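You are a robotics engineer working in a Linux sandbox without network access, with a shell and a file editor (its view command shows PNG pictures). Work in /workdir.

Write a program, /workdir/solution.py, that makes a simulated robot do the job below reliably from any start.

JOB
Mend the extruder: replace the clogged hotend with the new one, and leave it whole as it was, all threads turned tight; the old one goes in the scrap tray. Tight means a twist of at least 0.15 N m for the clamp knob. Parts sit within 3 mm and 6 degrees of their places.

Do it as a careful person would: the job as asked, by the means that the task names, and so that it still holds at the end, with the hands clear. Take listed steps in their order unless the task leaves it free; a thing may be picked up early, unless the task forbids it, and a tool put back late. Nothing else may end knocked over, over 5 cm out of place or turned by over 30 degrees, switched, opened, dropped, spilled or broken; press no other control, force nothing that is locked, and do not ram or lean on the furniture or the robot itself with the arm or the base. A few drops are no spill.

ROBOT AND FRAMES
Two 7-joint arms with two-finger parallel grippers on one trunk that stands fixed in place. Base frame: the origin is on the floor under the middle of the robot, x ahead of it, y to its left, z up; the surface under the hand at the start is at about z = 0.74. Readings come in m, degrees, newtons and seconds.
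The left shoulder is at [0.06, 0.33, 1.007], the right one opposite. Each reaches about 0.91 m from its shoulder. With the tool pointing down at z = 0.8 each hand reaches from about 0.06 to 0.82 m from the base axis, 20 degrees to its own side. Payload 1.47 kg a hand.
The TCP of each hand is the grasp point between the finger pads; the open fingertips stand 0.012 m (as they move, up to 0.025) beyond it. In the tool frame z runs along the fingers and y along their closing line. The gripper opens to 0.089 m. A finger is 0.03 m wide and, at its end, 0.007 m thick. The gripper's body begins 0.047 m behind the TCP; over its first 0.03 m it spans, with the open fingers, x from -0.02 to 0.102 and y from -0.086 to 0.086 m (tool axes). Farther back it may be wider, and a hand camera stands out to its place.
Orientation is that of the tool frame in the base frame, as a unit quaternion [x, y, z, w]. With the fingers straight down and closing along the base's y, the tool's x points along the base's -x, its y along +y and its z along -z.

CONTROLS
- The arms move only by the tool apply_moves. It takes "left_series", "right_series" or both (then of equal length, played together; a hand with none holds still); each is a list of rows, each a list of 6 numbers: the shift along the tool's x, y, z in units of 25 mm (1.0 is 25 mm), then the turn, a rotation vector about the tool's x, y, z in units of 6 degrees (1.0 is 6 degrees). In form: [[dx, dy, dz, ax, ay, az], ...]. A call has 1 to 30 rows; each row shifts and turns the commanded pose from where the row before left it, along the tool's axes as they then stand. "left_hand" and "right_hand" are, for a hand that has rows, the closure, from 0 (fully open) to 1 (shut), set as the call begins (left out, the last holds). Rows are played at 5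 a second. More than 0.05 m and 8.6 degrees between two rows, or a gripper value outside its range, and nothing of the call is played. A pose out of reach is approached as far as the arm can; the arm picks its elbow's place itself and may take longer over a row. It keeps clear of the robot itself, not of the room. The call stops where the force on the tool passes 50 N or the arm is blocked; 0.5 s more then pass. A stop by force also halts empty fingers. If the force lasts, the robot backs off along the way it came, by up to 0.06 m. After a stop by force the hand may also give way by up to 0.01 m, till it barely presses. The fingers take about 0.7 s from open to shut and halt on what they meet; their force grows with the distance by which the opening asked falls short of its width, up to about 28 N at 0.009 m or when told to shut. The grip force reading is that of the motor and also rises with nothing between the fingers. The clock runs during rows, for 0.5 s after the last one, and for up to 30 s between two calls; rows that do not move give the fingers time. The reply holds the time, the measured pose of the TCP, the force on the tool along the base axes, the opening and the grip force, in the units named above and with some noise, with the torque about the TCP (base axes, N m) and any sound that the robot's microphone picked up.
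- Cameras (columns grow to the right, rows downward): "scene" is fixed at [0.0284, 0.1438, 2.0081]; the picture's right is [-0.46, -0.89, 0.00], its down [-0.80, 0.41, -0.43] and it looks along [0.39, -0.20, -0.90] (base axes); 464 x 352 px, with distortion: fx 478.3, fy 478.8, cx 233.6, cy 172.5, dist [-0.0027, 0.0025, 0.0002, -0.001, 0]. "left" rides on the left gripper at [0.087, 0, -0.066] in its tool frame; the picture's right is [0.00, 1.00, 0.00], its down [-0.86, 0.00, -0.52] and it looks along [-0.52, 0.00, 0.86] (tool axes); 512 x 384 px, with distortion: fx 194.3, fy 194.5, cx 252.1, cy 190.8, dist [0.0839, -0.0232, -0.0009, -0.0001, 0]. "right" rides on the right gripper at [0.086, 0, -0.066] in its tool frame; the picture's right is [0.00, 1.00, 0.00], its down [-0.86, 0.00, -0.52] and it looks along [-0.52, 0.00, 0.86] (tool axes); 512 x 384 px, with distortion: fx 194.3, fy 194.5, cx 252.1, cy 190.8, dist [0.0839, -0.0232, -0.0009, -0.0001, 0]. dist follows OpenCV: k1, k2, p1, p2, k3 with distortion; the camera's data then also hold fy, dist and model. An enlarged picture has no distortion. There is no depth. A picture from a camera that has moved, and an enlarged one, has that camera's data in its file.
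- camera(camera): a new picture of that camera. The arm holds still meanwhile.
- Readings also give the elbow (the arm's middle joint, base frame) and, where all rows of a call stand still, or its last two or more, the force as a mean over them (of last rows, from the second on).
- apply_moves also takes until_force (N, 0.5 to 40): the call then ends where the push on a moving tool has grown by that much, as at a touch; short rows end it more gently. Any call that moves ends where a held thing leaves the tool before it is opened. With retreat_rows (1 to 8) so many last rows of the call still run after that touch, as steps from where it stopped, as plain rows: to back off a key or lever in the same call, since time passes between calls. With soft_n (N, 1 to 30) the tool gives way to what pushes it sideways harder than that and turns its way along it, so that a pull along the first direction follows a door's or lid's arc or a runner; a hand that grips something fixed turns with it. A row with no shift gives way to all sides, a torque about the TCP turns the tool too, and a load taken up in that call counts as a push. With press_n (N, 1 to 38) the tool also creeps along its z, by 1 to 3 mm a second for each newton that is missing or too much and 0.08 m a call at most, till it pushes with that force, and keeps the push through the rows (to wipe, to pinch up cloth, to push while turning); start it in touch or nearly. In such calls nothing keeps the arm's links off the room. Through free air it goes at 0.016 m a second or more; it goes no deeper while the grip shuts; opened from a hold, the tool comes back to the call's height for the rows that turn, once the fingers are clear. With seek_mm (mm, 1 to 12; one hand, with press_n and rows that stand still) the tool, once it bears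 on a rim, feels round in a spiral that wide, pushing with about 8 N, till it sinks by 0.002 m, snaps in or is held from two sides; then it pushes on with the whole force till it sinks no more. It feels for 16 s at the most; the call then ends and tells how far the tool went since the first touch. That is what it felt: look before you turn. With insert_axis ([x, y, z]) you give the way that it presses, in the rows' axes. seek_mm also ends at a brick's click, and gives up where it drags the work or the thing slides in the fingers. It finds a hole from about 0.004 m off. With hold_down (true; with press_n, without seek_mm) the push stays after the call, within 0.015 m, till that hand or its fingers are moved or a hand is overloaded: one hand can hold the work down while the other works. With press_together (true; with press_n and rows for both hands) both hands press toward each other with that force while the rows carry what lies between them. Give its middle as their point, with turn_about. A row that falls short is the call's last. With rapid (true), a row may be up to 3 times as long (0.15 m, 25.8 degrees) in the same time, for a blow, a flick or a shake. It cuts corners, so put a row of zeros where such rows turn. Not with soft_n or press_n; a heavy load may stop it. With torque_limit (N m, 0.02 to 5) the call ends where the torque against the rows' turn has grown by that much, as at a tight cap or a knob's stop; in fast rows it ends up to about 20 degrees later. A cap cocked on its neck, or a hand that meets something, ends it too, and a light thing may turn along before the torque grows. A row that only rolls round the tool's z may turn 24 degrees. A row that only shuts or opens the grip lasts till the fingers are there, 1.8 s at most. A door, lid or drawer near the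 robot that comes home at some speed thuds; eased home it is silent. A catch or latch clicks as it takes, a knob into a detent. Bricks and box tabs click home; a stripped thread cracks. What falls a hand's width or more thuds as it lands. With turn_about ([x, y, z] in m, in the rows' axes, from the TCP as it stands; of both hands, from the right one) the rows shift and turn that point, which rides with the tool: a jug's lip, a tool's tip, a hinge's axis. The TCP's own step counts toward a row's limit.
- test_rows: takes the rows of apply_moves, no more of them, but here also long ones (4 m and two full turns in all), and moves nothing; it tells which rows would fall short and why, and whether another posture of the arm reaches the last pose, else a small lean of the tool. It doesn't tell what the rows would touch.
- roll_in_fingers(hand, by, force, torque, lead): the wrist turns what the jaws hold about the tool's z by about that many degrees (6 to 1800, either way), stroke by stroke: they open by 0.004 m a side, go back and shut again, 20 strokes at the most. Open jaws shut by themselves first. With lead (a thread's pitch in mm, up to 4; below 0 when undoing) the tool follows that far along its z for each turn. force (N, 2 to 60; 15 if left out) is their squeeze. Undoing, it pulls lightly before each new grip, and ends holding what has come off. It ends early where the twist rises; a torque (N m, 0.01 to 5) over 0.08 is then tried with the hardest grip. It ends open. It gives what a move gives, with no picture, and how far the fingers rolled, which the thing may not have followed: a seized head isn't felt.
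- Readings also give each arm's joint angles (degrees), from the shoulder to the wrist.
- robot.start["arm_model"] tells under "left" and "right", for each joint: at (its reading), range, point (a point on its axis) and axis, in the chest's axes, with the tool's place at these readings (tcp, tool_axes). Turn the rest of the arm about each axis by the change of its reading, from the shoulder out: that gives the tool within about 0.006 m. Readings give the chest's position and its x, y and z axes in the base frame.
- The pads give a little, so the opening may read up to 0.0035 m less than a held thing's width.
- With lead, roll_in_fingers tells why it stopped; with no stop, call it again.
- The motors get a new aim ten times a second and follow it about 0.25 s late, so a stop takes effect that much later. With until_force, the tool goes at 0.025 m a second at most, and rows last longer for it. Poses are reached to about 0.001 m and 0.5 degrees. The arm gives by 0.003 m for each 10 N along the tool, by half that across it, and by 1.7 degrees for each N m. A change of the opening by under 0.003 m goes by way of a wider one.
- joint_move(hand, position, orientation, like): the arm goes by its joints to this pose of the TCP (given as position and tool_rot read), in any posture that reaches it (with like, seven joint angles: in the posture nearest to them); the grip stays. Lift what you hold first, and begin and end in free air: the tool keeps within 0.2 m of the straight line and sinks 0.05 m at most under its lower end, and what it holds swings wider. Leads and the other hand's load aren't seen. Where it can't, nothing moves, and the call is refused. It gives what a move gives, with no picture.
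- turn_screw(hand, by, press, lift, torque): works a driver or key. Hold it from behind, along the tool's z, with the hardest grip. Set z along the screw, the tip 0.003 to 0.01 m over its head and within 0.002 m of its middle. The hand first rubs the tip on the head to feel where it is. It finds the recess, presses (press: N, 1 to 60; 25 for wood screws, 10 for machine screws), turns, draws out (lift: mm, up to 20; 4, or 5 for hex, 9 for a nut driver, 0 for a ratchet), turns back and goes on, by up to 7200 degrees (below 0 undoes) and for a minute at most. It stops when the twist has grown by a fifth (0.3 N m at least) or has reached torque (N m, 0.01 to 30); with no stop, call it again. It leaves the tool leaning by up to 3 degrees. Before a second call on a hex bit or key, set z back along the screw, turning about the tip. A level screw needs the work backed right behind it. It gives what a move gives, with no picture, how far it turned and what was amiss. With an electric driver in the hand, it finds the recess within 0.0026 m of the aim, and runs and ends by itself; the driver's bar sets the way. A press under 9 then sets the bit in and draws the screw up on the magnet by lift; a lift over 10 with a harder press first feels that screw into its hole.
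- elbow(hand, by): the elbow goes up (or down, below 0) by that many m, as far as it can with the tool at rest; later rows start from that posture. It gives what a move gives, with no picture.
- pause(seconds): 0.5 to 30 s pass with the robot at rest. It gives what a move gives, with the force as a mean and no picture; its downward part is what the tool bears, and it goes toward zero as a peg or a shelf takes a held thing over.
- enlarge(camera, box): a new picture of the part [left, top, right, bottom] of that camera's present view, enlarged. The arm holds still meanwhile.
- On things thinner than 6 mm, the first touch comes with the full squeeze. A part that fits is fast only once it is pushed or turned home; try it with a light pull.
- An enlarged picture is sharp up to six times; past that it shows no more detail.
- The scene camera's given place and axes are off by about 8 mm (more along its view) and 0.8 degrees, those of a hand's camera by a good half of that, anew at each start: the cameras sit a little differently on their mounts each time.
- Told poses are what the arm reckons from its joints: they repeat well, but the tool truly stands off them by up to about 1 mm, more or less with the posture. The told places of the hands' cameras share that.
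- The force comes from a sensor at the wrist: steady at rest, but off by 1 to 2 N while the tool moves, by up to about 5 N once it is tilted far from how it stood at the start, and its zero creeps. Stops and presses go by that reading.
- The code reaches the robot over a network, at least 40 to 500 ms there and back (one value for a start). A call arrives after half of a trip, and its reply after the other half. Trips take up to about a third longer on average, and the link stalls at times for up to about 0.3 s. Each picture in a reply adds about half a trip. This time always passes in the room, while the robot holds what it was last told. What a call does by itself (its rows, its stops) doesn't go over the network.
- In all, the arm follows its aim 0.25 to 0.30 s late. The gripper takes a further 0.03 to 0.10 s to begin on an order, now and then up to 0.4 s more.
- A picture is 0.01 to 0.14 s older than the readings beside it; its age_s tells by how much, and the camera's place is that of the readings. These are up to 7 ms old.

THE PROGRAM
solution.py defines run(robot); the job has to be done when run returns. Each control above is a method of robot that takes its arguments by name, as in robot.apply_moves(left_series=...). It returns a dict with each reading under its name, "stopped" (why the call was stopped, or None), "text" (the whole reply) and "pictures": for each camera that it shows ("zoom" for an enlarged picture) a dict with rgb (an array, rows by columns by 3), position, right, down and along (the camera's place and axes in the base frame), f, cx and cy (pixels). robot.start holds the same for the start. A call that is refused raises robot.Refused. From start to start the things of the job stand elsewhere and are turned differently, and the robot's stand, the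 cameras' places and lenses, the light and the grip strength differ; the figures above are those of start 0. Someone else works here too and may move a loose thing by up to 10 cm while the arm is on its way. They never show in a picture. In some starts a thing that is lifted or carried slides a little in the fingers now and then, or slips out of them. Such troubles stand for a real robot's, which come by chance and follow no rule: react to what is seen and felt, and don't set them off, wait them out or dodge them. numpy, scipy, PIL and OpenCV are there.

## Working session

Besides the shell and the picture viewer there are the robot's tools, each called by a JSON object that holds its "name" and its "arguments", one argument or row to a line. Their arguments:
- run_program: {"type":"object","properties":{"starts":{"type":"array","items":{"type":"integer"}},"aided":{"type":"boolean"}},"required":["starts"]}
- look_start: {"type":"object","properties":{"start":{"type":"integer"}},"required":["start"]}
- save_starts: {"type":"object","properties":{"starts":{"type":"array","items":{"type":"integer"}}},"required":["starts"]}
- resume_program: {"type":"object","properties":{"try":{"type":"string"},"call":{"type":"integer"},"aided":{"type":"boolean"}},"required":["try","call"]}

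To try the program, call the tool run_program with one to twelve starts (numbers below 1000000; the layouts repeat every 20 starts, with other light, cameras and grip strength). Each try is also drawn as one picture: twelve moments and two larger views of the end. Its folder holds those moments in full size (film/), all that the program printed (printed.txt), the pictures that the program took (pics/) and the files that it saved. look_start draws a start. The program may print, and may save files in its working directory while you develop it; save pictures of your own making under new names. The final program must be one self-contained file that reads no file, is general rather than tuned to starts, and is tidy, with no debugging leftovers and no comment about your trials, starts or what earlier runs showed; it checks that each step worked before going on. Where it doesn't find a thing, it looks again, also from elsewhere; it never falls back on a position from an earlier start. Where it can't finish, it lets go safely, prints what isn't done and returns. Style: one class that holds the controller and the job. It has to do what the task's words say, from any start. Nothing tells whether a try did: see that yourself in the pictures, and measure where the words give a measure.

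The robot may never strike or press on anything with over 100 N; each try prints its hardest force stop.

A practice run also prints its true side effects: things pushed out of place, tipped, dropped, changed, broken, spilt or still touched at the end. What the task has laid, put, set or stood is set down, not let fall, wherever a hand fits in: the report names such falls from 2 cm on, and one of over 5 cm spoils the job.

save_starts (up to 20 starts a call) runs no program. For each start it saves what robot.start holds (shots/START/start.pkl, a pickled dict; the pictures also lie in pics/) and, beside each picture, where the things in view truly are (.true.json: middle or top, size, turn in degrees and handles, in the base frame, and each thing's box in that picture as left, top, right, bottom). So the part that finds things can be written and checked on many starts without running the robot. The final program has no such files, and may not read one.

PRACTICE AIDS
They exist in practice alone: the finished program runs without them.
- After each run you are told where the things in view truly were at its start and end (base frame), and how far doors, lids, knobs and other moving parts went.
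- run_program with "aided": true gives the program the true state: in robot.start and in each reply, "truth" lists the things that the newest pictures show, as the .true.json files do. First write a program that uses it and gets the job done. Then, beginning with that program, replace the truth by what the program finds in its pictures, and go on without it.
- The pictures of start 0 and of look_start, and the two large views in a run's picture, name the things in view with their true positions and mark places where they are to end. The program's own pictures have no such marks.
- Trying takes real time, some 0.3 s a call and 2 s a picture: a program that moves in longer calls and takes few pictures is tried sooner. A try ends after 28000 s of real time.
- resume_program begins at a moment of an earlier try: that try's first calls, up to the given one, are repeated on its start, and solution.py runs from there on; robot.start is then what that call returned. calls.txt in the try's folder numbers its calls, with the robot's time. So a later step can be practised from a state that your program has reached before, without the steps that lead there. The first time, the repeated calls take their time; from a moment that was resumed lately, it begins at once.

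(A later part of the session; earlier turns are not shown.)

```bash
cd /workdir/dev && ls && cat build.sh && wc -l p*.py && cat p1_model.py
```

```text
base.py
build.sh
c.pkl
calib.py
debug.py
drops.py
e1.py
e2.py
e3.py
e4.py
ed.py
exp.py
kcal.py
kin.py
log.sh
model.py
mont.py
moves.py
off.py
p1_model.py
p2_vision.py
p3_motion.py
p4_job.py
proto.py
reg.py
slides.py
stats.py
t1.py
t10.py
t11.py
t12.py
t13.py
t14.py
t15.py
t16.py
t17.py
t18.py
t19.py
t2.py
t20.py
t21.py
t22.py
t3.py
t4.py
t5.py
t6.py
t7.py
t8.py
t9.py
tmp.png
top.py
tr.py
x1.py
x10.py
x11.py
x4.py
x5.py
x6.py
x7.py
x8.py
x9.py
#!/bin/bash
# build.sh [final | dev [extra files]]
cd /workdir/dev
if [ "$1" = final ]; then cat p1_model.py p2_vision.py p3_motion.py p4_job.py > ../solution.py
else shift; cat p1_model.py p2_vision.py p3_motion.py p4_job.py debug.py "$@" > ../solution.py; fi
python3 -m py_compile ../solution.py && wc -l ../solution.py
  264 p1_model.py
  382 p2_vision.py
  257 p3_motion.py
  489 p4_job.py
   98 proto.py
 1490 total
"""Swap the extruder's clogged hotend for the new one.

The knobs, the fan shroud and the clamp come off and are set aside, the old hotend goes in the scrap tray,
and everything goes back together round the new one. Things are found by fitting simple solid models to
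the hand cameras' pictures. Poses are 4 x 4 matrices in metres; the models are drawn in millimetres.
"""
from types import SimpleNamespace as Record

import cv2
import numpy as np
from numpy.linalg import inv, norm
from scipy import ndimage
from scipy.optimize import least_squares
from scipy.spatial.transform import Rotation

MM = 0.001
DEG = np.pi / 180
TABLE = 0.74
SHOULDER = {"left": np.array([0.06, 0.33]), "right": np.array([0.06, -0.33])}
REACH = 0.70                # from the shoulder, with the fingers pointing down
WRIST = 0.23                # behind the TCP; leaning the hand out lengthens the reach by way of this
ROLL = (15, 303)            # the hand's yaw against the arm's bearing that the last joint allows
SWING = 0.0004              # how far the right elbow swings out for each degree of that roll
HOVER = TABLE + 0.098       # a height of the TCP at which the fingers pass over everything on the mat
SLIDE = 16 * MM             # left free under a carried part, which may slide down in the fingers
PITCH = (-25, 50)           # how far the hand may tip near the table: camera side down, camera side up
LEAN = 0.45                 # the leaflet behind the work stands back by this much of the height
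ROW = np.array([25 * MM] * 3 + [6 * DEG] * 3)
UNITS = np.array([MM] * 3 + [DEG] * 3)
ASKEW = np.array([10, 10, 10, 10, 10, 15])      # mm and degrees that a fallen part may lie off a guess
GIVE = 0.55 * MM            # of the arm and the pads along the tool, for each newton
WIDEST = 0.0888             # the fingers' full opening
FIRM = 12 * MM              # the fingers squeeze hardest when asked to shut this much more than they can
THREAD = 5.2 * MM           # how far a knob rises on its stud before it is free
TIGHT = 0.15                # N m that a knob has to bear
BEAR = 14                   # N on a knob: enough to keep the extruder from turning along, yet the fingers hold
SHIFTS = (0, -0.8, 0.8, -1.6, 1.6)      # mm toward the camera, the way a view is least sure of, try by try
FIN = 3.2                   # mm from one of the hotend's fins to the next
CELL, MAP_CORNER, MAP_SIZE = 0.005, np.array([0.1, -0.9]), (190, 300)

# Each material's usual tone (red against blue, green against both, lightness) and its spread.
MATERIALS = {
    "mat": ((-0.33, 0.00, 2.78), (0.06, 0.035, 0.22)),
    "teal": ((-0.49, 0.25, 2.65), (0.14, 0.075, 0.28)),
    "orange": ((0.80, 0.03, 2.72), (0.20, 0.08, 0.32)),
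    "yellow": ((0.88, 0.36, 2.97), (0.24, 0.11, 0.25)),
    "red": ((0.68, -0.38, 2.72), (0.24, 0.10, 0.30)),
    "black": ((-0.07, 0.00, 2.30), (0.09, 0.05, 0.28)),
    "steel": ((-0.05, -0.01, 3.10), (0.09, 0.04, 0.32)),
    "grey": ((-0.02, -0.01, 2.80), (0.13, 0.05, 0.50)),
    "tarnish": ((0.13, -0.02, 2.85), (0.10, 0.06, 0.28)),
    "shade": ((-0.05, 0.00, 2.55), (0.14, 0.06, 0.38)),
    "burnt": ((0.30, -0.03, 2.25), (0.28, 0.08, 0.30)),
    "hole": ((0.90, 0.10, 2.25), (0.40, 0.30, 0.30)),
    "hand": ((-0.05, 0.00, 2.20), (0.10, 0.05, 0.30)),
}
MATERIAL = {name: i for i, name in enumerate(MATERIALS)}
TONES, SPREADS = np.array(list(MATERIALS.values()), np.float32).transpose(1, 0, 2)
TO_TONE = np.array([[0.707, 0, -0.707], [-0.408, 0.816, -0.408], [0.2, 0.2, 0.2]], np.float32)
MAT_RGB = np.array([70, 92, 120])
CELLS = np.indices(MAP_SIZE).reshape(2, -1).T * CELL + MAP_CORNER
GRIPPER = MM * np.array([(x, y * side, -47) for x, y in ((105, 30), (30, 86), (-25, 86)) for side in (-1, 1)])


def pose(place=(0, 0, 0), turn=(0, 0, 0)):
    """A pose from a place and a rotation vector or matrix."""
    T = np.eye(4)
    T[:3, :3] = turn if np.ndim(turn) == 2 else Rotation.from_rotvec(turn).as_matrix()
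    T[:3, 3] = place
    return T


def offset(T):
    """The six numbers of a pose: its place and its rotation vector."""
    return np.r_[T[:3, 3], Rotation.from_matrix(T[:3, :3]).as_rotvec()]


def apply(T, points):
    return np.asarray(points) @ T[:3, :3].T + T[:3, 3]


def raised(T, by):
    return pose((0, 0, by)) @ T


def turned(T, point, turn):
    """The pose T, turned about a point."""
    return pose(point, turn) @ pose(-point) @ T


def between(a, b):
    """The least turn that takes one direction to another."""
    return Rotation.align_vectors([b], [a])[0].as_matrix()


def above(a, b, distance, degrees):
    """Whether one pose stands straight above another, within these limits."""
    return norm((a - b)[:2, 3]) < distance and norm(offset(inv(a) @ b)[3:]) < degrees * DEG


def spin(degrees):
    return pose(turn=(0, 0, degrees * DEG))


def downward(place, yaw):
    """The tool with its fingers straight down; at yaw 0 its camera is on the robot's side."""
    return pose(place) @ spin(yaw) @ np.diag([-1.0, 1, -1, 1])


def heading(T):
    """The tool's yaw in degrees."""
    return np.degrees(np.arctan2(-T[1, 0], -T[0, 0]))


def pitch(up):
    """How far the tool has to tip, camera side up, for this direction in its frame to point up: -160 to 200."""
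    return wrapped(np.degrees(np.arctan2(up[0], -up[2])) - 20) + 20


def tip(degrees):
    return pose(turn=(0, degrees * DEG, 0))


def bearing(hand, place):
    x, y = place[:2] - SHOULDER[hand]
    return np.degrees(np.arctan2(y, x))


def roll(hand, T):
    return (heading(T) - bearing(hand, T[:3, 3])) % 360


def inward(elbow, T):
    """How far the right elbow stands inward of the upright plane through the shoulder and the tool."""
    return apply(spin(-bearing("right", T[:3, 3])), np.subtract(elbow, (*SHOULDER["right"], 0)))[1]


def wrapped(degrees):
    return (degrees + 180) % 360 - 180


def fingertip(gap):
    """How far the fingertips stand beyond the TCP at this opening."""
    return np.sqrt(0.055 ** 2 - (gap / 2 - 0.009) ** 2) - 0.0296


def box(x, y, z, material, ends=None, cut=0):
    """An upright box, with its four upright edges cut off by `cut`."""
    (a, b), (c, d) = sorted(x), sorted(y)
    outline = [(a + cut, c), (b - cut, c), (b, c + cut), (b, d - cut), (b - cut, d), (a + cut, d), (a, d - cut),
               (a, c + cut)]
    return np.array(outline if cut else outline[::2], float), z, material, ends or material, False


def disc(x, y, radius, z, material):
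    """An upright cylinder."""
    angle = np.arange(20) * np.pi / 10
    return np.c_[np.cos(angle), np.sin(angle)] * radius * 1.008 + (x, y), z, material, material, True


def model(solids, frame=np.eye(4)):
    """Convex solids as the planes of their faces and points along their edges."""
    planes, materials, first, samples = [], [], [], []
    for outline, (low, high), side, ends, smooth in solids:
        k, n = len(planes), len(outline)
        first.append(k)
        materials += [MATERIAL[side]] * n + [MATERIAL[ends]] * 2
        for i, (p, q) in enumerate(zip(outline, np.roll(outline, -1, axis=0))):
            out = np.array([q[1] - p[1], p[0] - q[0]]) / norm(q - p)
            planes.append((*out, 0, out @ p))
            edges = [((*p, high), (*q, high), n + 1, False)]
            if high - low > 1:
                edges += [((*p, low), (*q, low), n, False), ((*p, low), (*p, high), (i - 1) % n, smooth)]
            for a, b, other, outline_only in edges:
                along = np.subtract(b, a)
                count = max(1, round(norm(along) / 1.5))
                samples += [(*(a + along * (j + 0.5) / count), *along / norm(along), k + i, k + other, outline_only)
                            for j in range(count)]
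        planes += [(0, 0, -1, -low), (0, 0, 1, high)]
    planes, samples = np.array(planes, float), np.array(samples)
    normals, points = planes[:, :3] @ frame[:3, :3].T, apply(frame, samples[:, :3] * MM)
    middle = (points.min(0) + points.max(0)) / 2
    return Record(normals=normals, depths=planes[:, 3] * MM + normals @ frame[:3, 3], materials=np.array(materials),
                  first=first, solid=np.searchsorted(first, np.arange(len(planes)), "right") - 1,
                  points=points, tangents=samples[:, 3:6] @ frame[:3, :3].T,
                  faces=samples[:, 6:8].astype(int), outline_only=samples[:, 8] > 0, middle=middle,
                  radius=norm(points - middle, axis=1).max() + MM, rough=None)


def hotend(metal, sock):
    """The hotend, and with it a rough model without fins, which a fit cannot get one fin wrong."""
    frame = pose((0, 0, 19 * MM), np.array([[0, 0, 1], [1, 0, 0], [0, 1, 0]]))
    solids = [disc(0, 0, 8, (3, 6.5), metal), disc(0, 0, 6, (-3, 3), metal), disc(0, 0, 8, (-7, -3), metal),
              disc(0, 0, 4.8, (-36, -7), "shade"), disc(0, 0, 1.9, (-42, -36), "steel"),
              disc(0, 0, 8, (-55, -41.5), sock)]
    fins = [box((-11, 11), (-11, 11), (-9.85 - FIN * i, -8.3 - FIN * i), metal, "shade") for i in range(9)]
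    rough = [(outline, z, *[sock if side == sock else "grey"] * 2, smooth) for outline, z, side, _, smooth in solids]
    shape = model(solids + fins, frame)
    shape.rough = model(rough + [box((-11, 11), (-11, 11), (-35.45, -8.3), "grey")], frame)
    return shape


def tray():
    """The scrap tray: a floor, and a wall that runs round it with round corners."""
    angle = np.radians([90 * corner + step for corner in range(4) for step in (0, 30, 60, 90)])
    centres = np.repeat([(57, 47), (-57, 47), (-57, -47), (57, -47)], 4, axis=0)
    inner, outer = (centres + radius * np.c_[np.cos(angle), np.sin(angle)] for radius in (5, 8))
    wall = [(np.array([inner[i - 1], outer[i - 1], outer[i], inner[i]]), (4, 28)) for i in range(len(outer))]
    return model([(*solid, "red", "red", True) for solid in [(outer, (0, 4)), *wall]])


def fingers(gap):
    """The fingers in the tool's frame, drawn generously: all that they may hide."""
    inner, tip = gap / 2 / MM, fingertip(gap) / MM
    return model([solid for s in (-1, 1) for solid in (
        box((-16.5, 16.5), (s * (inner - 0.8), s * (inner + 8.5)), (tip - 60, tip + 1.5), "hand"),
        box((-16.5, 16.5), (s * inner, s * (inner + 15)), (tip - 60, tip - 16), "hand"),
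        box((-22, 22), (s * (inner - 2), s * 90), (-70, tip - 42), "hand"))])


def part(shape, colour, patch, grip=None, width=0, opening=0, seat=0, turns=360, topples=()):
    """`colour` marks the part out, in a patch of about so many mm2. It is gripped along its y, `width` wide,
    with the fingertips at `grip` (x, z). It looks the same when turned by `turns` degrees, and after a fall
    it may lie tipped about its y by one of the angles in `topples`."""
    hold = grip and downward((grip[0] * MM, 0, grip[1] * MM + fingertip(width * MM)), 180)
    mark = shape.points[(shape.materials[shape.faces] == MATERIAL[colour]).any(1)].mean(0)
    return Record(shape=shape, colour=MATERIAL[colour], patch=patch * MM ** 2, mark=mark, hold=hold, width=width * MM,
                  opening=min(opening * MM, WIDEST), seat=pose((0, seat * MM, 0)), turns=turns, topples=topples)


# All of the extruder's parts are drawn where they sit in it: the origin is on the table midway between
# the studs, and x points to the motor.
BODY = model([box((-39, 63.7), (-39.9, 39.9), (0.3, 8), "teal"), box((8, 20), (-8, 8), (8, 29), "teal"),
              box((20, 62), (-21, 21), (8.4, 14), "steel", cut=3.5),
              box((20.1, 61.9), (-20.9, 20.9), (14, 28.5), "black", cut=4.5),
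              box((20, 62), (-21, 21), (28.5, 35), "steel", cut=3.5),
              *(box((-6, 6), (9 * s, 39.9 * s), (8, 19), "teal") for s in (-1, 1)),
              *(disc(0, 29 * s, 2.5, (19, 42.2), "steel") for s in (-1, 1))])
CLAMP = model([box((-6, 6), (-9.3, 9.3), (27.6, 31), "orange"),
               *(box((-6, 6), (9.3 * s, 39.9 * s), (19.1, 31), "orange") for s in (-1, 1)),
               *(disc(0, 29 * s, 3.15, (z, z + 0.02), "hole") for s in (-1, 1) for z in (19.08, 31))])
SHROUD = model([box((-6.75, 6.75), (-39.9, 39.9), (31.2, 36), "black"), box((-50.1, -6), (-23, 23), (31, 34), "black"),
                box((-48.4, -8.6), (-20, 20), (34, 44), "black"), disc(-28.5, 0, 8.55, (44, 44.1), "steel"),
                *(box((-50.1, -7), (19.8 * s, 23 * s), (8, 31), "black") for s in (-1, 1)),
                *(disc(x, y, 2.2, (44, 44.7), "steel") for x in (-12.5, -44.5) for y in (-16, 16))])
KNOB = model([disc(0, 0, 6.4, (36, 46.8), "yellow"), disc(0, 0, 11.75, (46.8, 56.4), "yellow"),
              disc(0, 0, 10.85, (56.4, 57.8), "yellow"),
              *(disc(0, 0, 2.85, (z, z + 0.02), "hole") for z in (35.98, 57.8))])
TRAY = tray()
PARTS = {
    "body": part(BODY, "teal", 3000, (-33, 23), 46, 62),
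    "tray": part(TRAY, "red", 16000, turns=180),
    "old hotend": part(hotend("tarnish", "burnt"), "tarnish", 700, (-25.5, 14.8), 22, 36),
    "new hotend": part(hotend("steel", "red"), "red", 250, (-25.5, 14.8), 22, 36),
    "clamp": part(CLAMP, "orange", 1100, (0, 21), 80, 89, turns=180, topples=(90, 180)),
    "shroud": part(SHROUD, "black", 3000, (-28.5, 23), 46, 62, topples=(55, -90, 180)),
    "left knob": part(KNOB, "yellow", 550, (0, 47.5), 23, 35, seat=29, turns=0, topples=(64, 90, 180)),
    "right knob": part(KNOB, "yellow", 550, (0, 47.5), 23, 35, seat=-29, turns=0, topples=(64, 90, 180)),
}
KNOBS = ("left knob", "right knob")
STEPS = ([(name, "aside") for name in (*KNOBS, "shroud", "clamp")] + [("old hotend", "tray")]
         + [(name, "seat") for name in ("new hotend", "clamp", "shroud", *KNOBS)])
GOALS = {"aside": "taken off", "tray": "put in the scrap tray", "seat": "fitted"}
```

```bash
cd /workdir/dev && cat p2_vision.py
```

```text
class Mender:
    """The controller and the job."""

    def __init__(self, robot):
        self.robot = robot
        self.reply = robot.start
        self.aim = {hand: self.tool(hand) for hand in SHOULDER}
        self.checks = dict.fromkeys(SHOULDER, 3)    # of the aim against the readings, since the last stop
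        self.home = dict(self.aim)
        self.arm = robot.start["arm_model"]["right"]
        self.busy = set(SHOULDER)
        self.gain, self.mount, self.error = {}, {}, {}
        self.calibrated = set()
        self.places = {}            # name: (what carries it: None, "body" or a hand; its pose in that frame)
        self.mat = np.zeros(MAP_SIZE, bool)
        self.worker = "right"
        self.tight = set()
        self.astray = set()         # parts that fell or were not where they were left, and may lie in any way
        self.misses = []            # how far short of its seat the held part has stopped, try by try
        self.shifts = dict.fromkeys(PARTS, 0)       # how many of SHIFTS each part has used up
        self.random = np.random.default_rng(0)

    def call(self, control, **arguments):
        """Use one of the robot's controls, and keep the newest readings."""
        self.reply = {**self.reply, **getattr(self.robot, control)(**arguments)}
        return self.reply

    # ---------------------------------------------------------------- where things are

    def tool(self, hand):
        return pose(self.reply[hand + "_position"], Rotation.from_quat(self.reply[hand + "_tool_rot"]).as_matrix())

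    def frame(self, carrier):
        return np.eye(4) if carrier is None else self.tool(carrier) if carrier in SHOULDER else self.where(carrier)

    def where(self, name):
        carrier, T = self.places[name]
        return self.frame(carrier) @ T

    def note(self, name, T, carrier=None):
        self.places[name] = carrier, inv(self.frame(carrier)) @ T

    def middle(self, name):
        return apply(self.where(name), PARTS[name].shape.middle)

    def outline(self, name):
        return apply(self.where(name), PARTS[name].shape.points)

    def with_parts(self, name):
        """The thing and what is fitted to it, as models with their poses in its frame."""
        return [(PARTS[name].shape, np.eye(4))] + [
            (PARTS[other].shape, T) for other, (carrier, T) in self.places.items() if carrier == name]

    def surroundings(self, name, view):
        """All else that the view may show."""
        return view.fingers + [(PARTS[other].shape, self.where(other)) for other, (carrier, _) in self.places.items()
                               if name not in (other, carrier)]

    def in_tray(self, points):
        return "tray" in self.places and (abs(apply(inv(self.where("tray")), points)[:, :2]) < (0.064, 0.054)).all()

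    def resting(self, name, T):
        """The pose T, moved up or down so that the thing stands on the mat or on the tray's floor."""
        points = apply(T, PARTS[name].shape.points)
        ground = TABLE + 4 * MM * (name not in ("tray", "body") and self.in_tray(points.mean(0)[None]))
        return raised(T, ground - points[:, 2].min())

    # ---------------------------------------------------------------- pictures

    def view_from(self, hand, picture):
        """A picture made ready for fitting: no distortion, no colour cast, the camera's error taken out."""
        rgb, f, centre = picture["rgb"], picture["f"], np.array([picture["cx"], picture["cy"]])
        if picture.get("dist") is not None:
            lens, plain = (np.array([[f, 0, centre[0]], [0, fy, centre[1]], [0, 0, 1]]) for fy in (picture["fy"], f))
            rgb = cv2.undistort(rgb, lens, np.array(picture["dist"]), None, plain)
        axes = np.c_[picture["right"], picture["down"], picture["along"]]
        told = pose(picture["position"], Rotation.from_matrix(axes).as_matrix())
        if hand not in self.gain:
            pixels = rgb.reshape(-1, 3).astype(float)
            red, green, blue = pixels.T
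            bluish = (blue > 1.25 * red) & (blue > 1.08 * green) & (blue > 40) & (blue < 200)
            self.gain[hand] = MAT_RGB / np.median(pixels[bluish], axis=0) if bluish.any() else np.ones(3)
            self.mount[hand] = Record(T=inv(self.tool(hand)) @ told, f=f, centre=centre, size=rgb.shape[1::-1])
            self.error[hand] = np.eye(4)
        tone = np.log((rgb * self.gain[hand]).astype(np.float32) + 12) @ TO_TONE.T
        return Record(hand=hand, told=told, T=told @ self.error[hand], f=f, centre=centre, tone=tone, blurred={},
                      size=rgb.shape[1::-1], fingers=[(fingers(self.reply[hand + "_finger_gap"]), self.tool(hand))])

    def look(self, hand, point, span):
        """An enlarged view that shows `span` to each side of the point."""
        mount = self.mount[hand]
        x, y, z = apply(inv(self.tool(hand) @ mount.T @ self.error[hand]), point)
        size = np.array(mount.size)
        half = size / 2 * np.clip(span * mount.f / max(z, 0.02) / (size[1] / 2), 1 / 6, 1)
        at = np.clip(np.array([x, y]) / max(z, 0.02) * mount.f + mount.centre, half, size - half)
        self.call("enlarge", camera=hand, box=[int(round(edge)) for edge in (*(at - half), *(at + half))])
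        self.check_aim(hand)
        return self.view_from(hand, self.reply["pictures"]["zoom"])

    def look_round(self, hand):
        """The camera's whole view; it also adds to the map of the mat."""
        return self.chart(self.view_from(hand, self.call("camera", camera=hand)["pictures"][hand]))

    def chart(self, view):
        pixels, depth = self.project(view, np.c_[CELLS, np.full(len(CELLS), TABLE)])
        shown = np.flatnonzero(self.inside(view, pixels) & (depth > 0.05) & (depth < 0.7))
        u, v = np.round(pixels[shown]).astype(int).T
        self.mat.flat[shown[self.likeness(self.blur(view, 1.0)[v, u], MATERIAL["mat"]) > 0.55]] = True
        return view

    @staticmethod
    def project(view, points):
        P = apply(inv(view.T), points)
        return P[..., :2] / np.maximum(P[..., 2:], 1e-3) * view.f + view.centre, P[..., 2]

    @staticmethod
    def inside(view, pixels):
        return ((pixels > 4) & (pixels < np.subtract(view.size, 5))).all(-1)

    @staticmethod
    def rays(view, pixels):
        return np.c_[(pixels - view.centre) / view.f, np.ones(len(pixels))] @ view.T[:3, :3].T

    @staticmethod
    def blur(view, by):
        by = round(by * 4) / 4
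        if by not in view.blurred:
            view.blurred[by] = cv2.GaussianBlur(view.tone, (0, 0), by)
        return view.blurred[by]

    @staticmethod
    def likeness(tone, material):
        """From 0 to 1: how well a tone suits the material."""
        return 1 / (1 + ((((tone - TONES[material]) / SPREADS[material]) ** 2).sum(-1) / 6) ** 2)

    def cast(self, view, things, pixels):
        """What these pixels would show: the depth, the material, and which of the things it is (-1: none)."""
        rays = self.rays(view, pixels)
        depth, material, which = np.full(len(rays), np.inf), np.zeros(len(rays), int), np.full(len(rays), -1)
        units = rays / norm(rays, axis=1)[:, None]
        for i, (shape, T) in enumerate(things):
            middle = apply(T, shape.middle) - view.T[:3, 3]
            near = np.flatnonzero(middle @ middle - (units @ middle) ** 2 < shape.radius ** 2)
            if not len(near):
                continue
            slope = rays[near] @ T[:3, :3] @ shape.normals.T + 1e-12
            reach = (shape.depths - shape.normals @ apply(inv(T), view.T[:3, 3])) / slope
            entries = np.where(slope < 0, reach, -np.inf)
            enter = np.maximum.reduceat(entries, shape.first, axis=1)
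            leave = np.minimum.reduceat(np.where(slope > 0, reach, np.inf), shape.first, axis=1)
            hits = np.where((enter < leave) & (enter > 0), enter, np.inf)
            front = hits.min(1) < depth[near]
            face = np.where(shape.solid == hits[front].argmin(1)[:, None], entries[front], -np.inf).argmax(1)
            depth[near[front]], material[near[front]], which[near[front]] = hits[front].min(1), shape.materials[face], i
        return depth, material, which

    def drawn(self, view, things, others=(), count=30):
        """A grid of points on the things where the camera sees them, their materials, and the grid's step."""
        corners = self.project(view, np.vstack([apply(T, shape.points[::5]) for shape, T in things]))[0]
        low, high = corners.min(0), corners.max(0)
        step = np.sqrt(np.prod(high - low + 1)) / count
        pixels = np.mgrid[low[0]:high[0]:step, low[1]:high[1]:step].reshape(2, -1).T
        depth, material, which = self.cast(view, [*things, *others], pixels)
        own = (which >= 0) & (which < len(things))
        return view.T[:3, 3] + self.rays(view, pixels[own]) * depth[own, None], material[own], step

    def edges(self, view, things, others, reach):
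        """Points on the things' visible edges, each with how far the picture's edge lies from it."""
        P, along = [], []
        for shape, T in things:
            facing = (shape.normals @ apply(inv(T), view.T[:3, 3]) > shape.depths)[shape.faces]
            used = np.where(shape.outline_only, facing[:, 0] != facing[:, 1], facing.any(1))
            P.append(apply(T, shape.points[used]))
            along.append(shape.tangents[used] @ T[:3, :3].T)
        P, along = np.vstack(P), np.vstack(along)
        pixels, depth = self.project(view, P)
        across = (self.project(view, P + along * 1e-4)[0] - pixels)[:, ::-1] * (1, -1)
        across /= norm(across, axis=1)[:, None] + 1e-12
        aside = across * (0.03 * MM * view.f / np.maximum(depth, 0.02))[:, None]
        nearest, material, which = (a.reshape(2, -1) for a in self.cast(
            view, [*things, *others], np.vstack([pixels + aside, pixels - aside])))
        shown = (self.inside(view, pixels) & (depth > 0.02) & (nearest.min(0) > depth - 1.5 * MM)
                 & ((which >= 0) & (which < len(things))).any(0) & (material[0] != material[1])
                 & (material != MATERIAL["hand"]).all(0))
        if shown.sum() < 15:
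            return None
        P, pixels, depth, across = P[shown], pixels[shown], depth[shown], across[shown]
        step = TONES[material[0, shown]] - TONES[material[1, shown]]
        size = norm(step, axis=1)
        span = max(2.5, reach * view.f / np.median(depth))
        blur = max(0.75, span / 8)
        ticks = np.arange(-12, 13) * span / 10
        at = (pixels[:, None] + ticks[:, None] * across[:, None]).astype(np.float32)
        profile = cv2.remap(self.blur(view, blur), at, None, cv2.INTER_LINEAR, borderMode=cv2.BORDER_REPLICATE)
        profile = np.einsum("ntc,nc->nt", profile, step / size[:, None])
        rise = (profile[:, 2:] - profile[:, :-2]) / (span / 5) * 2.5 * np.hypot(blur, 1)
        peak = (rise[:, 1:-1] >= rise[:, 2:]) & (rise[:, 1:-1] >= rise[:, :-2])
        merit = peak * np.tanh(1.5 * rise[:, 1:-1] / size[:, None]) * np.exp(-0.85 * (ticks[2:-2] / span) ** 2)
        best = merit.argmax(1)
        before, top, after = (rise[np.arange(len(best)), best + k] for k in range(3))
        shift = np.clip((before - after) / np.minimum(2 * (before - 2 * top + after), -1e-9), -0.5, 0.5)
        strength = (merit.max(1) > 0) * np.clip((top - 0.04) / 0.15, 0, 1) * np.clip(3 * top / size, 0, 1)
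        normal = np.c_[across, -(across * (pixels - view.centre)).sum(1) / view.f] @ view.T[:3, :3].T
        return Record(points=P, normal=normal, strength=strength, pixel=np.median(depth) / view.f,
                      miss=(ticks[2:-2][best] + shift * span / 10) * depth / view.f)

    def fit(self, name, view, guess, spread, axes=np.eye(3), reach=4 * MM):
        """The pose near `guess` at which the thing's edges lie on the picture's, and how well they do (0 to 1).

        `spread` is how far it may be off, along and about `axes`, in mm and degrees.
        """
        shape, fitted, others = PARTS[name].shape, self.with_parts(name)[1:], self.surroundings(name, view)
        about = pose(apply(guess, shape.middle), axes)
        stiffness = 1 / (spread * UNITS) ** 2

        def settle(change, spans):
            for span in spans:
                T = about @ pose(change[:3], change[3:]) @ inv(about) @ guess
                own, rest = [(span > MM and shape.rough or shape, T)], [(s, T @ at) for s, at in fitted] + others
                edges = self.edges(view, own, rest, span)
                if edges is None:
                    return Record(T=guess, change=change, match=0, edge=0, cover=0)
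                normal = edges.normal @ axes
                J = np.c_[normal, np.cross(apply(inv(about), edges.points) - change[:3], normal)]
                scale = max(span / 3, 0.6 * edges.pixel)
                weight = edges.strength / (1 + (edges.miss / scale) ** 2) / (2 * scale) ** 2
                known = J.T @ (J * weight[:, None])
                change = change + np.linalg.solve(known + np.diag(stiffness),
                                                  J.T @ (weight * edges.miss) - stiffness * change)
            edge = np.mean((abs(edges.miss) < max(0.5 * MM, edges.pixel)) & (edges.strength > 0.3))
            points, material, _ = self.drawn(view, own, rest)
            pixels = self.project(view, points)[0]
            shown = self.inside(view, pixels)
            u, v = np.round(pixels[shown]).astype(int).T
            counts = np.bincount(material[shown])
            alike = np.bincount(material[shown], self.likeness(view.tone[v, u], material[shown]))
            cover = min((alike / np.maximum(counts, 1))[counts > max(20, shown.sum() / 12)], default=0)
            match = np.clip(cover + 0.2, edge - 0.2, edge)      # glare may wash the colours out
            return Record(T=T, change=change, match=match, edge=edge, cover=cover, about=about, known=known)

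        fits = [settle(np.zeros(6), [*np.geomspace(reach, 1.2 * MM, 8), MM, MM, MM, MM])]
        if shape.rough and fits[0].match > 0.3:
            fin = np.r_[axes.T @ fits[0].T[:3, 0] * FIN * MM, 0, 0, 0]
            fits += [settle(fits[0].change + side * fin, [MM] * 5) for side in (-1, 1)]
        return max(fits, key=lambda fit: fit.edge + fit.cover)

    def align(self, name, view, evidence, guess, spread, axes=np.eye(3), rounds=6):
        """Shift and turn the thing till its colours cover their like in the picture. Gives a score and the pose."""
        things = [(shape.rough or shape, guess @ T) for shape, T in self.with_parts(name)]
        points, material, step = self.drawn(view, things, count=24)
        marked = material == PARTS[name].colour
        weight = (step * self.project(view, points)[1]) ** 2 * (1 + marked * len(marked) / max(marked.sum(), 1))
        about = pose(apply(guess, PARTS[name].shape.middle), axes)
        points, mean, wide = apply(inv(about), points), np.zeros(6), spread * UNITS
        for _ in range(rounds):
            tried = mean + wide * self.random.standard_normal((100, 6))
            turned = points @ Rotation.from_rotvec(-tried[:, 3:]).as_matrix()
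            pixels, depth = self.project(view, apply(about, turned + tried[:, None, :3]))
            shown = self.inside(view, pixels) & (depth > 0.02)
            u, v = np.round(pixels * shown[..., None]).astype(int).transpose(2, 0, 1)
            score = (shown * evidence[material, v, u] / np.maximum(depth, 0.02) ** 2) @ weight
            score -= 0.01 * abs(score) * ((tried / spread / UNITS) ** 2).sum(1)
            best = tried[np.argsort(-score)[:12]]
            mean, wide = best.mean(0), 0.75 * best.std(0) + 0.25 * wide
        return score.max(), about @ pose(mean[:3], mean[3:]) @ inv(about) @ guess

    def on_table(self, hand):
        """How a thing that rests on the table may be off its guessed pose, as this camera sees it."""
        height, tilt = (0.4, 0.15) if hand in self.calibrated else (6, 0.7)
        return np.array([10, 10, height, tilt, tilt, 15])

    def evidence(self, name, view):
        """For each material and pixel: how much better it suits the picture than what is known to be there."""
        grid = np.mgrid[1:view.size[0]:3, 1:view.size[1]:3].T
        behind = self.cast(view, self.surroundings(name, view), grid.reshape(-1, 2))[1].reshape(grid.shape[:2])
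        behind = cv2.resize(behind.astype(np.uint8), view.size, interpolation=cv2.INTER_NEAREST)
        explained = self.likeness(view.tone, behind) + 0.15
        hidden = cv2.dilate(np.uint8(behind == MATERIAL["hand"]), np.ones((5, 5))) > 0
        return np.array([np.where(hidden, 0, self.likeness(view.tone, m) - explained) for m in range(len(MATERIALS))])

    def patches(self, name, view, evidence):
        """Places by the mat where the thing's colour shows, in a patch of about its size."""
        info = PARTS[name]
        mask = evidence[info.colour] > 0.3
        join = max(1, round(0.1 * info.shape.radius * view.f / (view.T[2, 3] - TABLE + 0.05)))
        labels = ndimage.label(cv2.dilate(np.uint8(mask), np.ones((2 * join + 1,) * 2)))[0]
        mat, found = self.likeness(self.blur(view, 1.0), MATERIAL["mat"]) > 0.55, []
        for label in np.flatnonzero(np.bincount(labels[mask], minlength=1) > 5):
            pixels = np.argwhere((labels == label) & mask)[:, ::-1]
            spot = self.on_level(view, pixels.mean(0), TABLE + 0.015)
            pixel = self.project(view, spot)[1] / view.f
            share = len(pixels) * pixel ** 2 / info.patch
            if pixel > 0 and 0.1 < share < 4 and 0.15 < spot[0] < 0.95 and abs(spot[1]) < 0.75:
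                low, high = (np.maximum(bound, 0).astype(int) for bound in (
                    pixels.min(0) - 0.015 / pixel, pixels.max(0) + 0.015 / pixel))
                ground = max(mat[low[1]:high[1], low[0]:high[0]].mean(), 0.3 * self.in_tray(spot[None]))
                found += [(abs(np.log(share)) - 2 * ground, spot)] if ground > 0.08 else []
        return [spot for _, spot in sorted(found, key=lambda patch: patch[0])[:4]]

    def fit_loose(self, name, view, guess, askew):
        """A fit of a thing that nothing holds, with its `place`: upright on the table, unless it may lie askew."""
        fit = self.fit(name, view, guess, ASKEW if askew else self.on_table(view.hand))
        fit.place, fit.askew = fit.T if askew else self.level(name, fit.T), askew
        fit.merit = fit.match + fit.cover / 4
        if askew:
            own = [(PARTS[name].shape, fit.T)]
            points = self.drawn(view, own, self.surroundings(name, view))[0]
            share = self.inside(view, self.project(view, points)[0]).sum() / max(len(self.drawn(view, own)[0]), 1)
            sunk = (self.resting(name, fit.T) - fit.T)[2, 3]
            if name in KNOBS:       # a knob looks the same all round: keep its y level
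                fit.place = fit.T @ spin(np.degrees(np.arctan2(fit.T[2, 1], fit.T[2, 0])))
            fit.match *= share > 0.4
            fit.merit -= 0.08 + 30 * max(sunk - 2 * MM, 0) + max(0.6 - share, 0)
        return fit

    def search(self, name, view):
        """Look for the thing all over the view. Gives the best fit, or None."""
        info, evidence = PARTS[name], self.evidence(name, view)
        spots = self.patches(name, view, evidence)
        spots += [apply(self.where(name), info.mark)] if name in self.places else []
        upright = self.rests(name, spots, 0)
        fits = self.matches(name, view, evidence, upright, False)
        if name in self.astray:
            propped = [raised(T, by) for T in upright for by in (4 * MM, 16 * MM)]
            propped += [self.where(name), self.where("body") @ info.seat]
            for guesses in [propped] + [self.rests(name, spots, angle) for angle in info.topples]:
                fits += self.matches(name, view, evidence, guesses, True)
        return max(fits, key=lambda fit: fit.merit, default=None)

    def matches(self, name, view, evidence, guesses, askew):
        """The good fits that come of the most promising guesses."""
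        far = np.r_[[PARTS[name].shape.radius / 3 / MM] * 2, (ASKEW if askew else self.on_table(view.hand))[2:]]
        guesses = sorted((self.align(name, view, evidence, T, far, rounds=4) for T in guesses), key=lambda g: -g[0])
        fits = []
        for score, T in guesses[:3]:
            if score > max(0, 0.5 * guesses[0][0]):
                for share in (2, 4):
                    T = self.align(name, view, evidence, T, far / share)[1]
                fits.append(self.fit_loose(name, view, T, askew))
        return [fit for fit in fits if fit.match > 0.6 and fit.cover > 0.3]

    def on_level(self, view, pixel, height):
        ray = self.rays(view, pixel[None])[0]
        return view.T[:3, 3] + ray * (height - view.T[2, 3]) / min(ray[2], -1e-3)

    def rests(self, name, spots, angle):
        """The ways in which the thing may lie on these spots, tipped over by the angle."""
        info = PARTS[name]
        last = heading(self.where(name)) + 180 if name in self.places else 0
        half = 180 if angle % 180 else info.turns // 2
        turns = [spin(last + yaw) @ tip(angle) for yaw in range(-half, half or 1, 30)]
        return [self.resting(name, pose(spot - apply(T, info.mark)) @ T) for spot in spots for T in turns]

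    def level(self, name, T, up=None):
        """The pose T, turned upright (or till `up` points up) and stood on the table."""
        tilt = between(T[:3, 2] if up is None else up, (0, 0, 1))
        return self.resting(name, turned(T, apply(T, PARTS[name].shape.middle), tilt))

    def solve_camera(self, hand, name, sightings):
        """Set the camera's error on its mount so that several views of a thing agree. Gives what is left over."""
        sightings = [(view, fit) for view, fit in sightings if fit.match > 0.55]
        if len(sightings) < 3:
            return np.inf
        start, middle = self.where(name), PARTS[name].shape.middle
        roots = [np.linalg.cholesky(fit.known + 1e-6 * np.eye(6)).T for _, fit in sightings]

        def misfit(x):
            error, thing = pose(x[:3], x[3:6]), start @ pose((*x[6:8], 0), (0, 0, x[8]))
            rows = [x[:3] / (5 * MM), x[3:6] / (0.5 * DEG)]
            for (view, fit), root in zip(sightings, roots):
                seen = view.T @ inv(view.told @ error) @ thing
                rows.append(root @ offset(inv(fit.about) @ seen @ inv(fit.T) @ fit.about) / 2)
            return np.concatenate(rows)

        x = least_squares(misfit, np.zeros(9), x_scale=MM, loss="soft_l1").x
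        self.error[hand] = pose(x[:3], x[3:6])
        self.note(name, start @ pose((*x[6:8], 0), (0, 0, x[8])))
        pairs = [(apply(inv(view.T) @ fit.T, middle), apply(inv(view.told @ self.error[hand]), self.middle(name)))
                 for view, fit in sightings]
        return max(norm(np.cross(seen / norm(seen), solved)) for seen, solved in pairs)
```

```bash
cd /workdir/dev && cat p3_motion.py
```

```text
    # ---------------------------------------------------------------- moving

    def play(self, hand, poses, gap=None, **options):
        """Take the tool through the poses, a row for each. False if it was stopped on the way."""
        if gap is not None:
            options[hand + "_hand"] = float(np.clip(1 - gap / WIDEST, 0, 1))
        poses = [T for a, b in zip([self.aim[hand], *poses], poses) for T in self.straight(a, b, 0.048, 24)]
        rows = np.round([offset(inv(a) @ b) / ROW for a, b in zip([self.aim[hand], *poses], poses)], 6)
        if ((norm(rows[:, 3:], axis=1) > 1.4) & rows[:, :5].any(1)).any():
            options["rapid"] = True
        for first in range(0, len(rows), 30):
            options[hand + "_series"] = rows[first:first + 30].tolist()
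            if self.call("apply_moves", **options)["stopped"]:
                push = np.clip(self.reply[hand + "_wrist_force"][2], -5, 5)
                self.aim[hand], self.checks[hand] = raised(self.tool(hand), -push * GIVE), 0
                return False
        self.aim[hand] = poses[-1]
        return True

    def check_aim(self, hand):
        """A stop leaves the commanded pose unsure; in free air the readings tell it again."""
        self.checks[hand] += 1
        way = offset(inv(self.aim[hand]) @ self.tool(hand))
        share = 1 if norm(way[:3]) > 2 * MM else 1 / min(self.checks[hand], 4)
        self.aim[hand] = self.aim[hand] @ pose(way[:3] * share, way[3:] * share)

    def grip(self, hand, gap):
        """Move the fingers with the arm at rest. Gives the opening that they come to."""
        self.play(hand, [self.aim[hand]], gap)
        return self.reply[hand + "_finger_gap"]

    def feel(self, hand):
        """The upward force on the tool at rest."""
        return self.call("pause", seconds=0.5)[hand + "_mean force"][2]

    @staticmethod
    def straight(start, end, step, turn=8):
        """Poses along the straight way between two that differ little in their turn."""
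        way = offset(inv(start) @ end)
        count = int(np.ceil(max(1, norm(way[:3]) / step, norm(way[3:]) / (turn * DEG)) - 1e-4))
        return [start @ pose(*np.split(way * (i + 1) / count, 2)) for i in range(count)]

    def across(self, hand, start, end, step):
        """Poses along an eased way between two, with the wrist rolling the way round that its joint allows."""
        last_joint = self.reply[hand + "_joint angles"][6]
        near = (160 - last_joint if hand == "right" else 178 + last_joint) + bearing(hand, start[:3, 3])
        yaws = near + wrapped(heading(start) - near), roll(hand, end) + bearing(hand, end[:3, 3])
        a, b = (np.r_[T[:3, 3], yaw, offset(T @ inv(downward(T[:3, 3], yaw)))[3:]]
                for T, yaw in zip((start, end), yaws))
        count = int(1 + 1.5 * max(norm((b - a)[:3]) / step, abs(b[3] - a[3]) / 22, norm((b - a)[4:]) / (8 * DEG)))
        poses = []
        for u in np.arange(1, count + 1) / count:
            share = u * u * (3 - 2 * u)
            now = a + (b - a) * share
            now[2] = a[2] + (b - a)[2] * (share ** 3 if b[2] < a[2] else 1 - (1 - share) ** 3)
            poses.append(turned(downward(now[:3], now[3]), now[:3], now[4:]))
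        return poses

    def load(self, hand):
        return next((name for name, (carrier, _) in self.places.items() if carrier == hand), None)

    def passing(self, hand, T):
        """The pose T, raised if need be so that the hand and its load pass over what lies below."""
        name = self.load(hand)
        lack = HOVER - T[2, 3]
        if name:
            own = apply(T @ self.places[name][1], PARTS[name].shape.points)
            others = np.vstack([self.outline(other) for other in self.places if other != name])
            near = norm(others[:, :2] - own[:, :2].mean(0), axis=1) < PARTS[name].shape.radius + 0.03
            lack = others[near, 2].max(initial=TABLE + 0.012) + SLIDE - own[:, 2].min()
        return raised(T, max(0, lack, TABLE + 0.065 - apply(T, GRIPPER)[:, 2].min()))

    def route(self, hand, target):
        """Poses that lead over everything to a pose at or above the target."""
        name, start, end = self.load(hand), self.passing(hand, self.aim[hand]), self.passing(hand, target)
        way = [self.passing(hand, T) for T in self.across(hand, start, end, 0.02 if name else 0.045)]
        if name:
            heights = [self.passing(hand, raised(T, TABLE - T[2, 3]))[2, 3] for T in way]
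            heights = np.r_[start[2, 3], ndimage.maximum_filter1d(heights, 3), end[2, 3]]
            rows = np.arange(len(heights))
            heights = (heights - 8 * MM * abs(rows - rows[:, None])).max(1)
            way = [raised(T, height - T[2, 3]) for T, height in zip(way, heights[1:])]
            way += self.straight(way[-1], end, 0.01)[:-1]
        rise = self.straight(self.aim[hand], start, 0.02) + [start] if start[2, 3] > self.aim[hand][2, 3] + MM else []
        return rise + way + [end]

    def rise(self, hand):
        """Go straight up, if the hand is down among the things."""
        start, end = self.aim[hand], self.passing(hand, self.aim[hand])
        if end[2, 3] > start[2, 3] + 2 * MM:
            self.play(hand, self.straight(start, end, 0.02))

    def go(self, hand, target, gap=None):
        """Go over everything on the way to a pose at or above the target. False if the hand's load fell."""
        name = self.load(hand)
        if gap is not None and abs(gap - self.reply[hand + "_finger_gap"]) > 2 * MM:
            self.rise(hand)
        for _ in range(2):
            if hand == "right":
                self.tuck_elbow(target, gap)
            way = self.route(hand, target)
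            self.play(hand, way, gap)
            stopped = self.reply["stopped"]
            if name and not self.holds(hand, name):
                return False
            if not stopped and norm(self.tool(hand)[:3, 3] - way[-1][:3, 3]) < 0.01:
                return True
            if stopped and "force" in stopped:
                break
            self.aim[hand] = self.tool(hand)
        raise RuntimeError(f"the {hand} arm did not get where it had to go")

    def travel(self, hand, target, gap=None):
        """Go to the target, with the other arm taken out of the way first."""
        for other in self.busy - {hand}:
            y = self.home[other][1, 3]
            place = np.array([0.35, 0.42, 1.05] if other == "left" else [0.32, min(y, -0.27), 1.05])
            self.go(other, downward(place, bearing(other, place) + 40))
        self.busy = {hand}
        return self.go(hand, target, gap)

    def elbow_track(self, poses):
        """Where the right elbow would go on this way: the arm follows it by the least turns of its joints."""
        turns, track = np.subtract(self.reply["right_joint angles"], self.arm["at"]) * DEG, []
        for T in np.repeat(poses, 3, axis=0):
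            link, points, axes = pose(self.reply["chest position"]), [], []
            for point, axis, turn in zip(np.array(self.arm["point"]), np.array(self.arm["axis"]), turns):
                points.append(apply(link, point))
                axes.append(link[:3, :3] @ axis)
                link = link @ turned(np.eye(4), point, axis * turn)
            tool = link @ pose(self.arm["tcp"], np.transpose(self.arm["tool_axes"]))
            J = np.c_[np.cross(axes, tool[:3, 3] - points), axes].T
            way = np.r_[(T - tool)[:3, 3], offset(T @ inv(tool))[3:]]
            turns = turns + J.T @ np.linalg.solve(J @ J.T + 1e-3 * np.eye(6), way)
            track.append(points[3])
        return np.array(track)

    def tuck_elbow(self, target, gap):
        """Swing the right elbow in, if the way to the target or a roll of the wrist there takes it toward the wall."""
        for _ in range(3):
            way = self.route("right", target)
            track = self.elbow_track(way)
            spare = inward(track[-1], way[-1]) - SWING * (ROLL[1] - roll("right", way[-1]))
            if spare > 0 and track[:, 1].min() > SHOULDER["right"][1]:
                return
            if inward(self.reply["right_elbow"], self.aim["right"]) > 0.015:
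                self.rise("right")
                self.call("elbow", hand="right", by=-0.025)
            elif self.load("right"):
                return
            else:
                self.flip_elbow(gap)
            self.aim["right"], self.checks["right"] = self.tool("right"), 0

    def flip_elbow(self, gap):
        """Take the right elbow over to the inner side, well above the middle of the mat."""
        T = self.over("right", self.mat_centre(), TABLE + 0.2, 40)
        self.play("right", self.route("right", T), gap)
        angles = self.reply["right_joint angles"]
        like = np.array([bearing("right", T[:3, 3]) + 60, 30, -60, angles[3], 30, angles[5], angles[6] - 20])
        if angles[1] < 0:
            like[:3] = wrapped(like[0] + 180), -like[1], wrapped(like[2] + 180)
        self.call("joint_move", hand="right", position=T[:3, 3].tolist(), like=like.tolist(),
                  orientation=Rotation.from_matrix(T[:3, :3]).as_quat().tolist())

    def lower(self, hand, target, beyond=0, force=3):
        """Go down to the target, or a little beyond, until something is felt. Gives how far above it that was."""
        for _ in range(2):
            start, end = self.aim[hand], raised(target, -beyond)
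            height = start[2, 3] - target[2, 3]
            over, slow = (raised(target, by) for by in (max(height - 3 * MM, 0), min(max(height - 3 * MM, 0), 4 * MM)))
            way = self.straight(start, over, 5 * MM)
            way += self.straight(over, slow, 5 * MM) if height > 7.5 * MM else []
            way += self.straight(way[-1], end, 2 * MM if beyond else 4 * MM)
            if self.play(hand, way, until_force=force) or self.tool(hand)[2, 3] < target[2, 3] + MM:
                break
        return self.tool(hand)[2, 3] - target[2, 3]

    def holds(self, hand, name):
        """Whether the part is still between the fingers; if not, it is first looked for below them."""
        if self.reply["stopped"] and "asked" not in self.reply["stopped"]:
            self.grip(hand, PARTS[name].width - FIRM)       # such a stop may have halted the fingers
        if -8 * MM < self.reply[hand + "_finger_gap"] - PARTS[name].width < 5 * MM:
            return True
        print(f"The {name} has slipped out of the fingers.")
        self.note(name, self.resting(name, self.where(name)))
        self.astray.add(name)
        return False

    def release(self, hand, name, carrier=None):
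        self.note(name, self.where(name), carrier)
        self.grip(hand, PARTS[name].opening)

    # ---------------------------------------------------------------- where the hands can go

    def margin(self):
        """For each cell of the map, how far it lies inside the open part of the mat."""
        clear = self.mat.copy()
        for name, (carrier, _) in self.places.items():
            if carrier is None:
                clear.flat[norm(CELLS - self.middle(name)[:2], axis=1) < 0.6 * PARTS[name].shape.radius] = True
        clear = ndimage.distance_transform_edt(ndimage.distance_transform_edt(~clear) <= 6) > 6
        labels = ndimage.label(clear)[0]
        clear = ndimage.binary_fill_holes(labels == np.bincount(labels[clear]).argmax())
        return (ndimage.distance_transform_edt(clear) - ndimage.distance_transform_edt(~clear)) * CELL

    def mat_centre(self):
        return CELLS[self.margin().ravel() > 0].mean(0)

    def room(self, T, margin):
        """How far the gripper's body stays from what stands round the mat."""
        points = apply(T, GRIPPER)
        inside = ndimage.map_coordinates(margin, ((points[:, :2] - MAP_CORNER) / CELL).T, order=1, mode="nearest")
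        wall = CELLS[margin.ravel() > 0, 1].min()
        return min((inside + LEAN * (points[:, 2] - TABLE)).min(), points[:, 1].min() - wall)

    def finger_room(self, name, T):
        """How far the open fingers stay from other things when they go down to T."""
        others = [self.outline(other) for other, (carrier, _) in self.places.items() if name not in (other, carrier)]
        x, y, z = apply(inv(T), np.vstack(others)).T
        half = PARTS[name].opening / 2
        apart = np.hypot(np.maximum(abs(x) - 0.015, 0), np.maximum(abs(abs(y) - half - 5 * MM) - 5 * MM, 0))
        return apart[z < fingertip(2 * half)].min(initial=0.02)

    @staticmethod
    def reaches(hand, T):
        wrist = apply(T, (0, 0, -WRIST))[:2]
        return 0.2 < norm(wrist - SHOULDER[hand]) < REACH + 5 * MM and ROLL[0] <= roll(hand, T) <= ROLL[1]

    @staticmethod
    def leaning(hand, T, opening):
        """The pose T, leaned out about the fingertips if it lies too far off for upright fingers."""
        x, y = way = T[:2, 3] - SHOULDER[hand]
        angle = np.clip((norm(way) - REACH) / WRIST, 0, 25 * DEG)
        leaned = turned(T, apply(T, (0, 0, 0.02)), np.array([y, -x, 0]) * angle / norm(way))
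        return raised(leaned, abs(leaned[2, 1] - T[2, 1]) * opening / 2)

    @staticmethod
    def over(hand, point, height, wrist):
        """The tool above a point, or as near as the arm gets, with the wrist at this roll."""
        way = point[:2] - SHOULDER[hand]
        limit = np.sqrt((REACH - 0.01) ** 2 - (height - TABLE - 0.02) ** 2)
        place = SHOULDER[hand] + way * np.clip(norm(way), 0.28, limit) / norm(way)
        return downward((*place, height), bearing(hand, place) + wrist)

    def free_spot(self, name, hands):
        """The nearest place on the mat where the held part and these hands have room."""
        nearest = 0.36 + 0.003 * np.clip(pitch(self.places[name][1][:3, 2]), 0, PITCH[1])
        lack = np.maximum(0.12 - self.margin().ravel(), 0) / 3
        for other in set(self.places) - {name}:
            apart = norm(CELLS - self.middle(other)[:2], axis=1) - PARTS[other].shape.radius
            lack += np.maximum(PARTS[name].shape.radius + 0.03 - apart, 0)
        for hand in hands:
            out = norm(CELLS - SHOULDER[hand], axis=1)
            lack += np.maximum(out - (REACH - 0.1), 0) + np.maximum(nearest - out, 0)
        return CELLS[(norm(CELLS - self.middle(name)[:2], axis=1) + 30 * lack).argmin()]
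```

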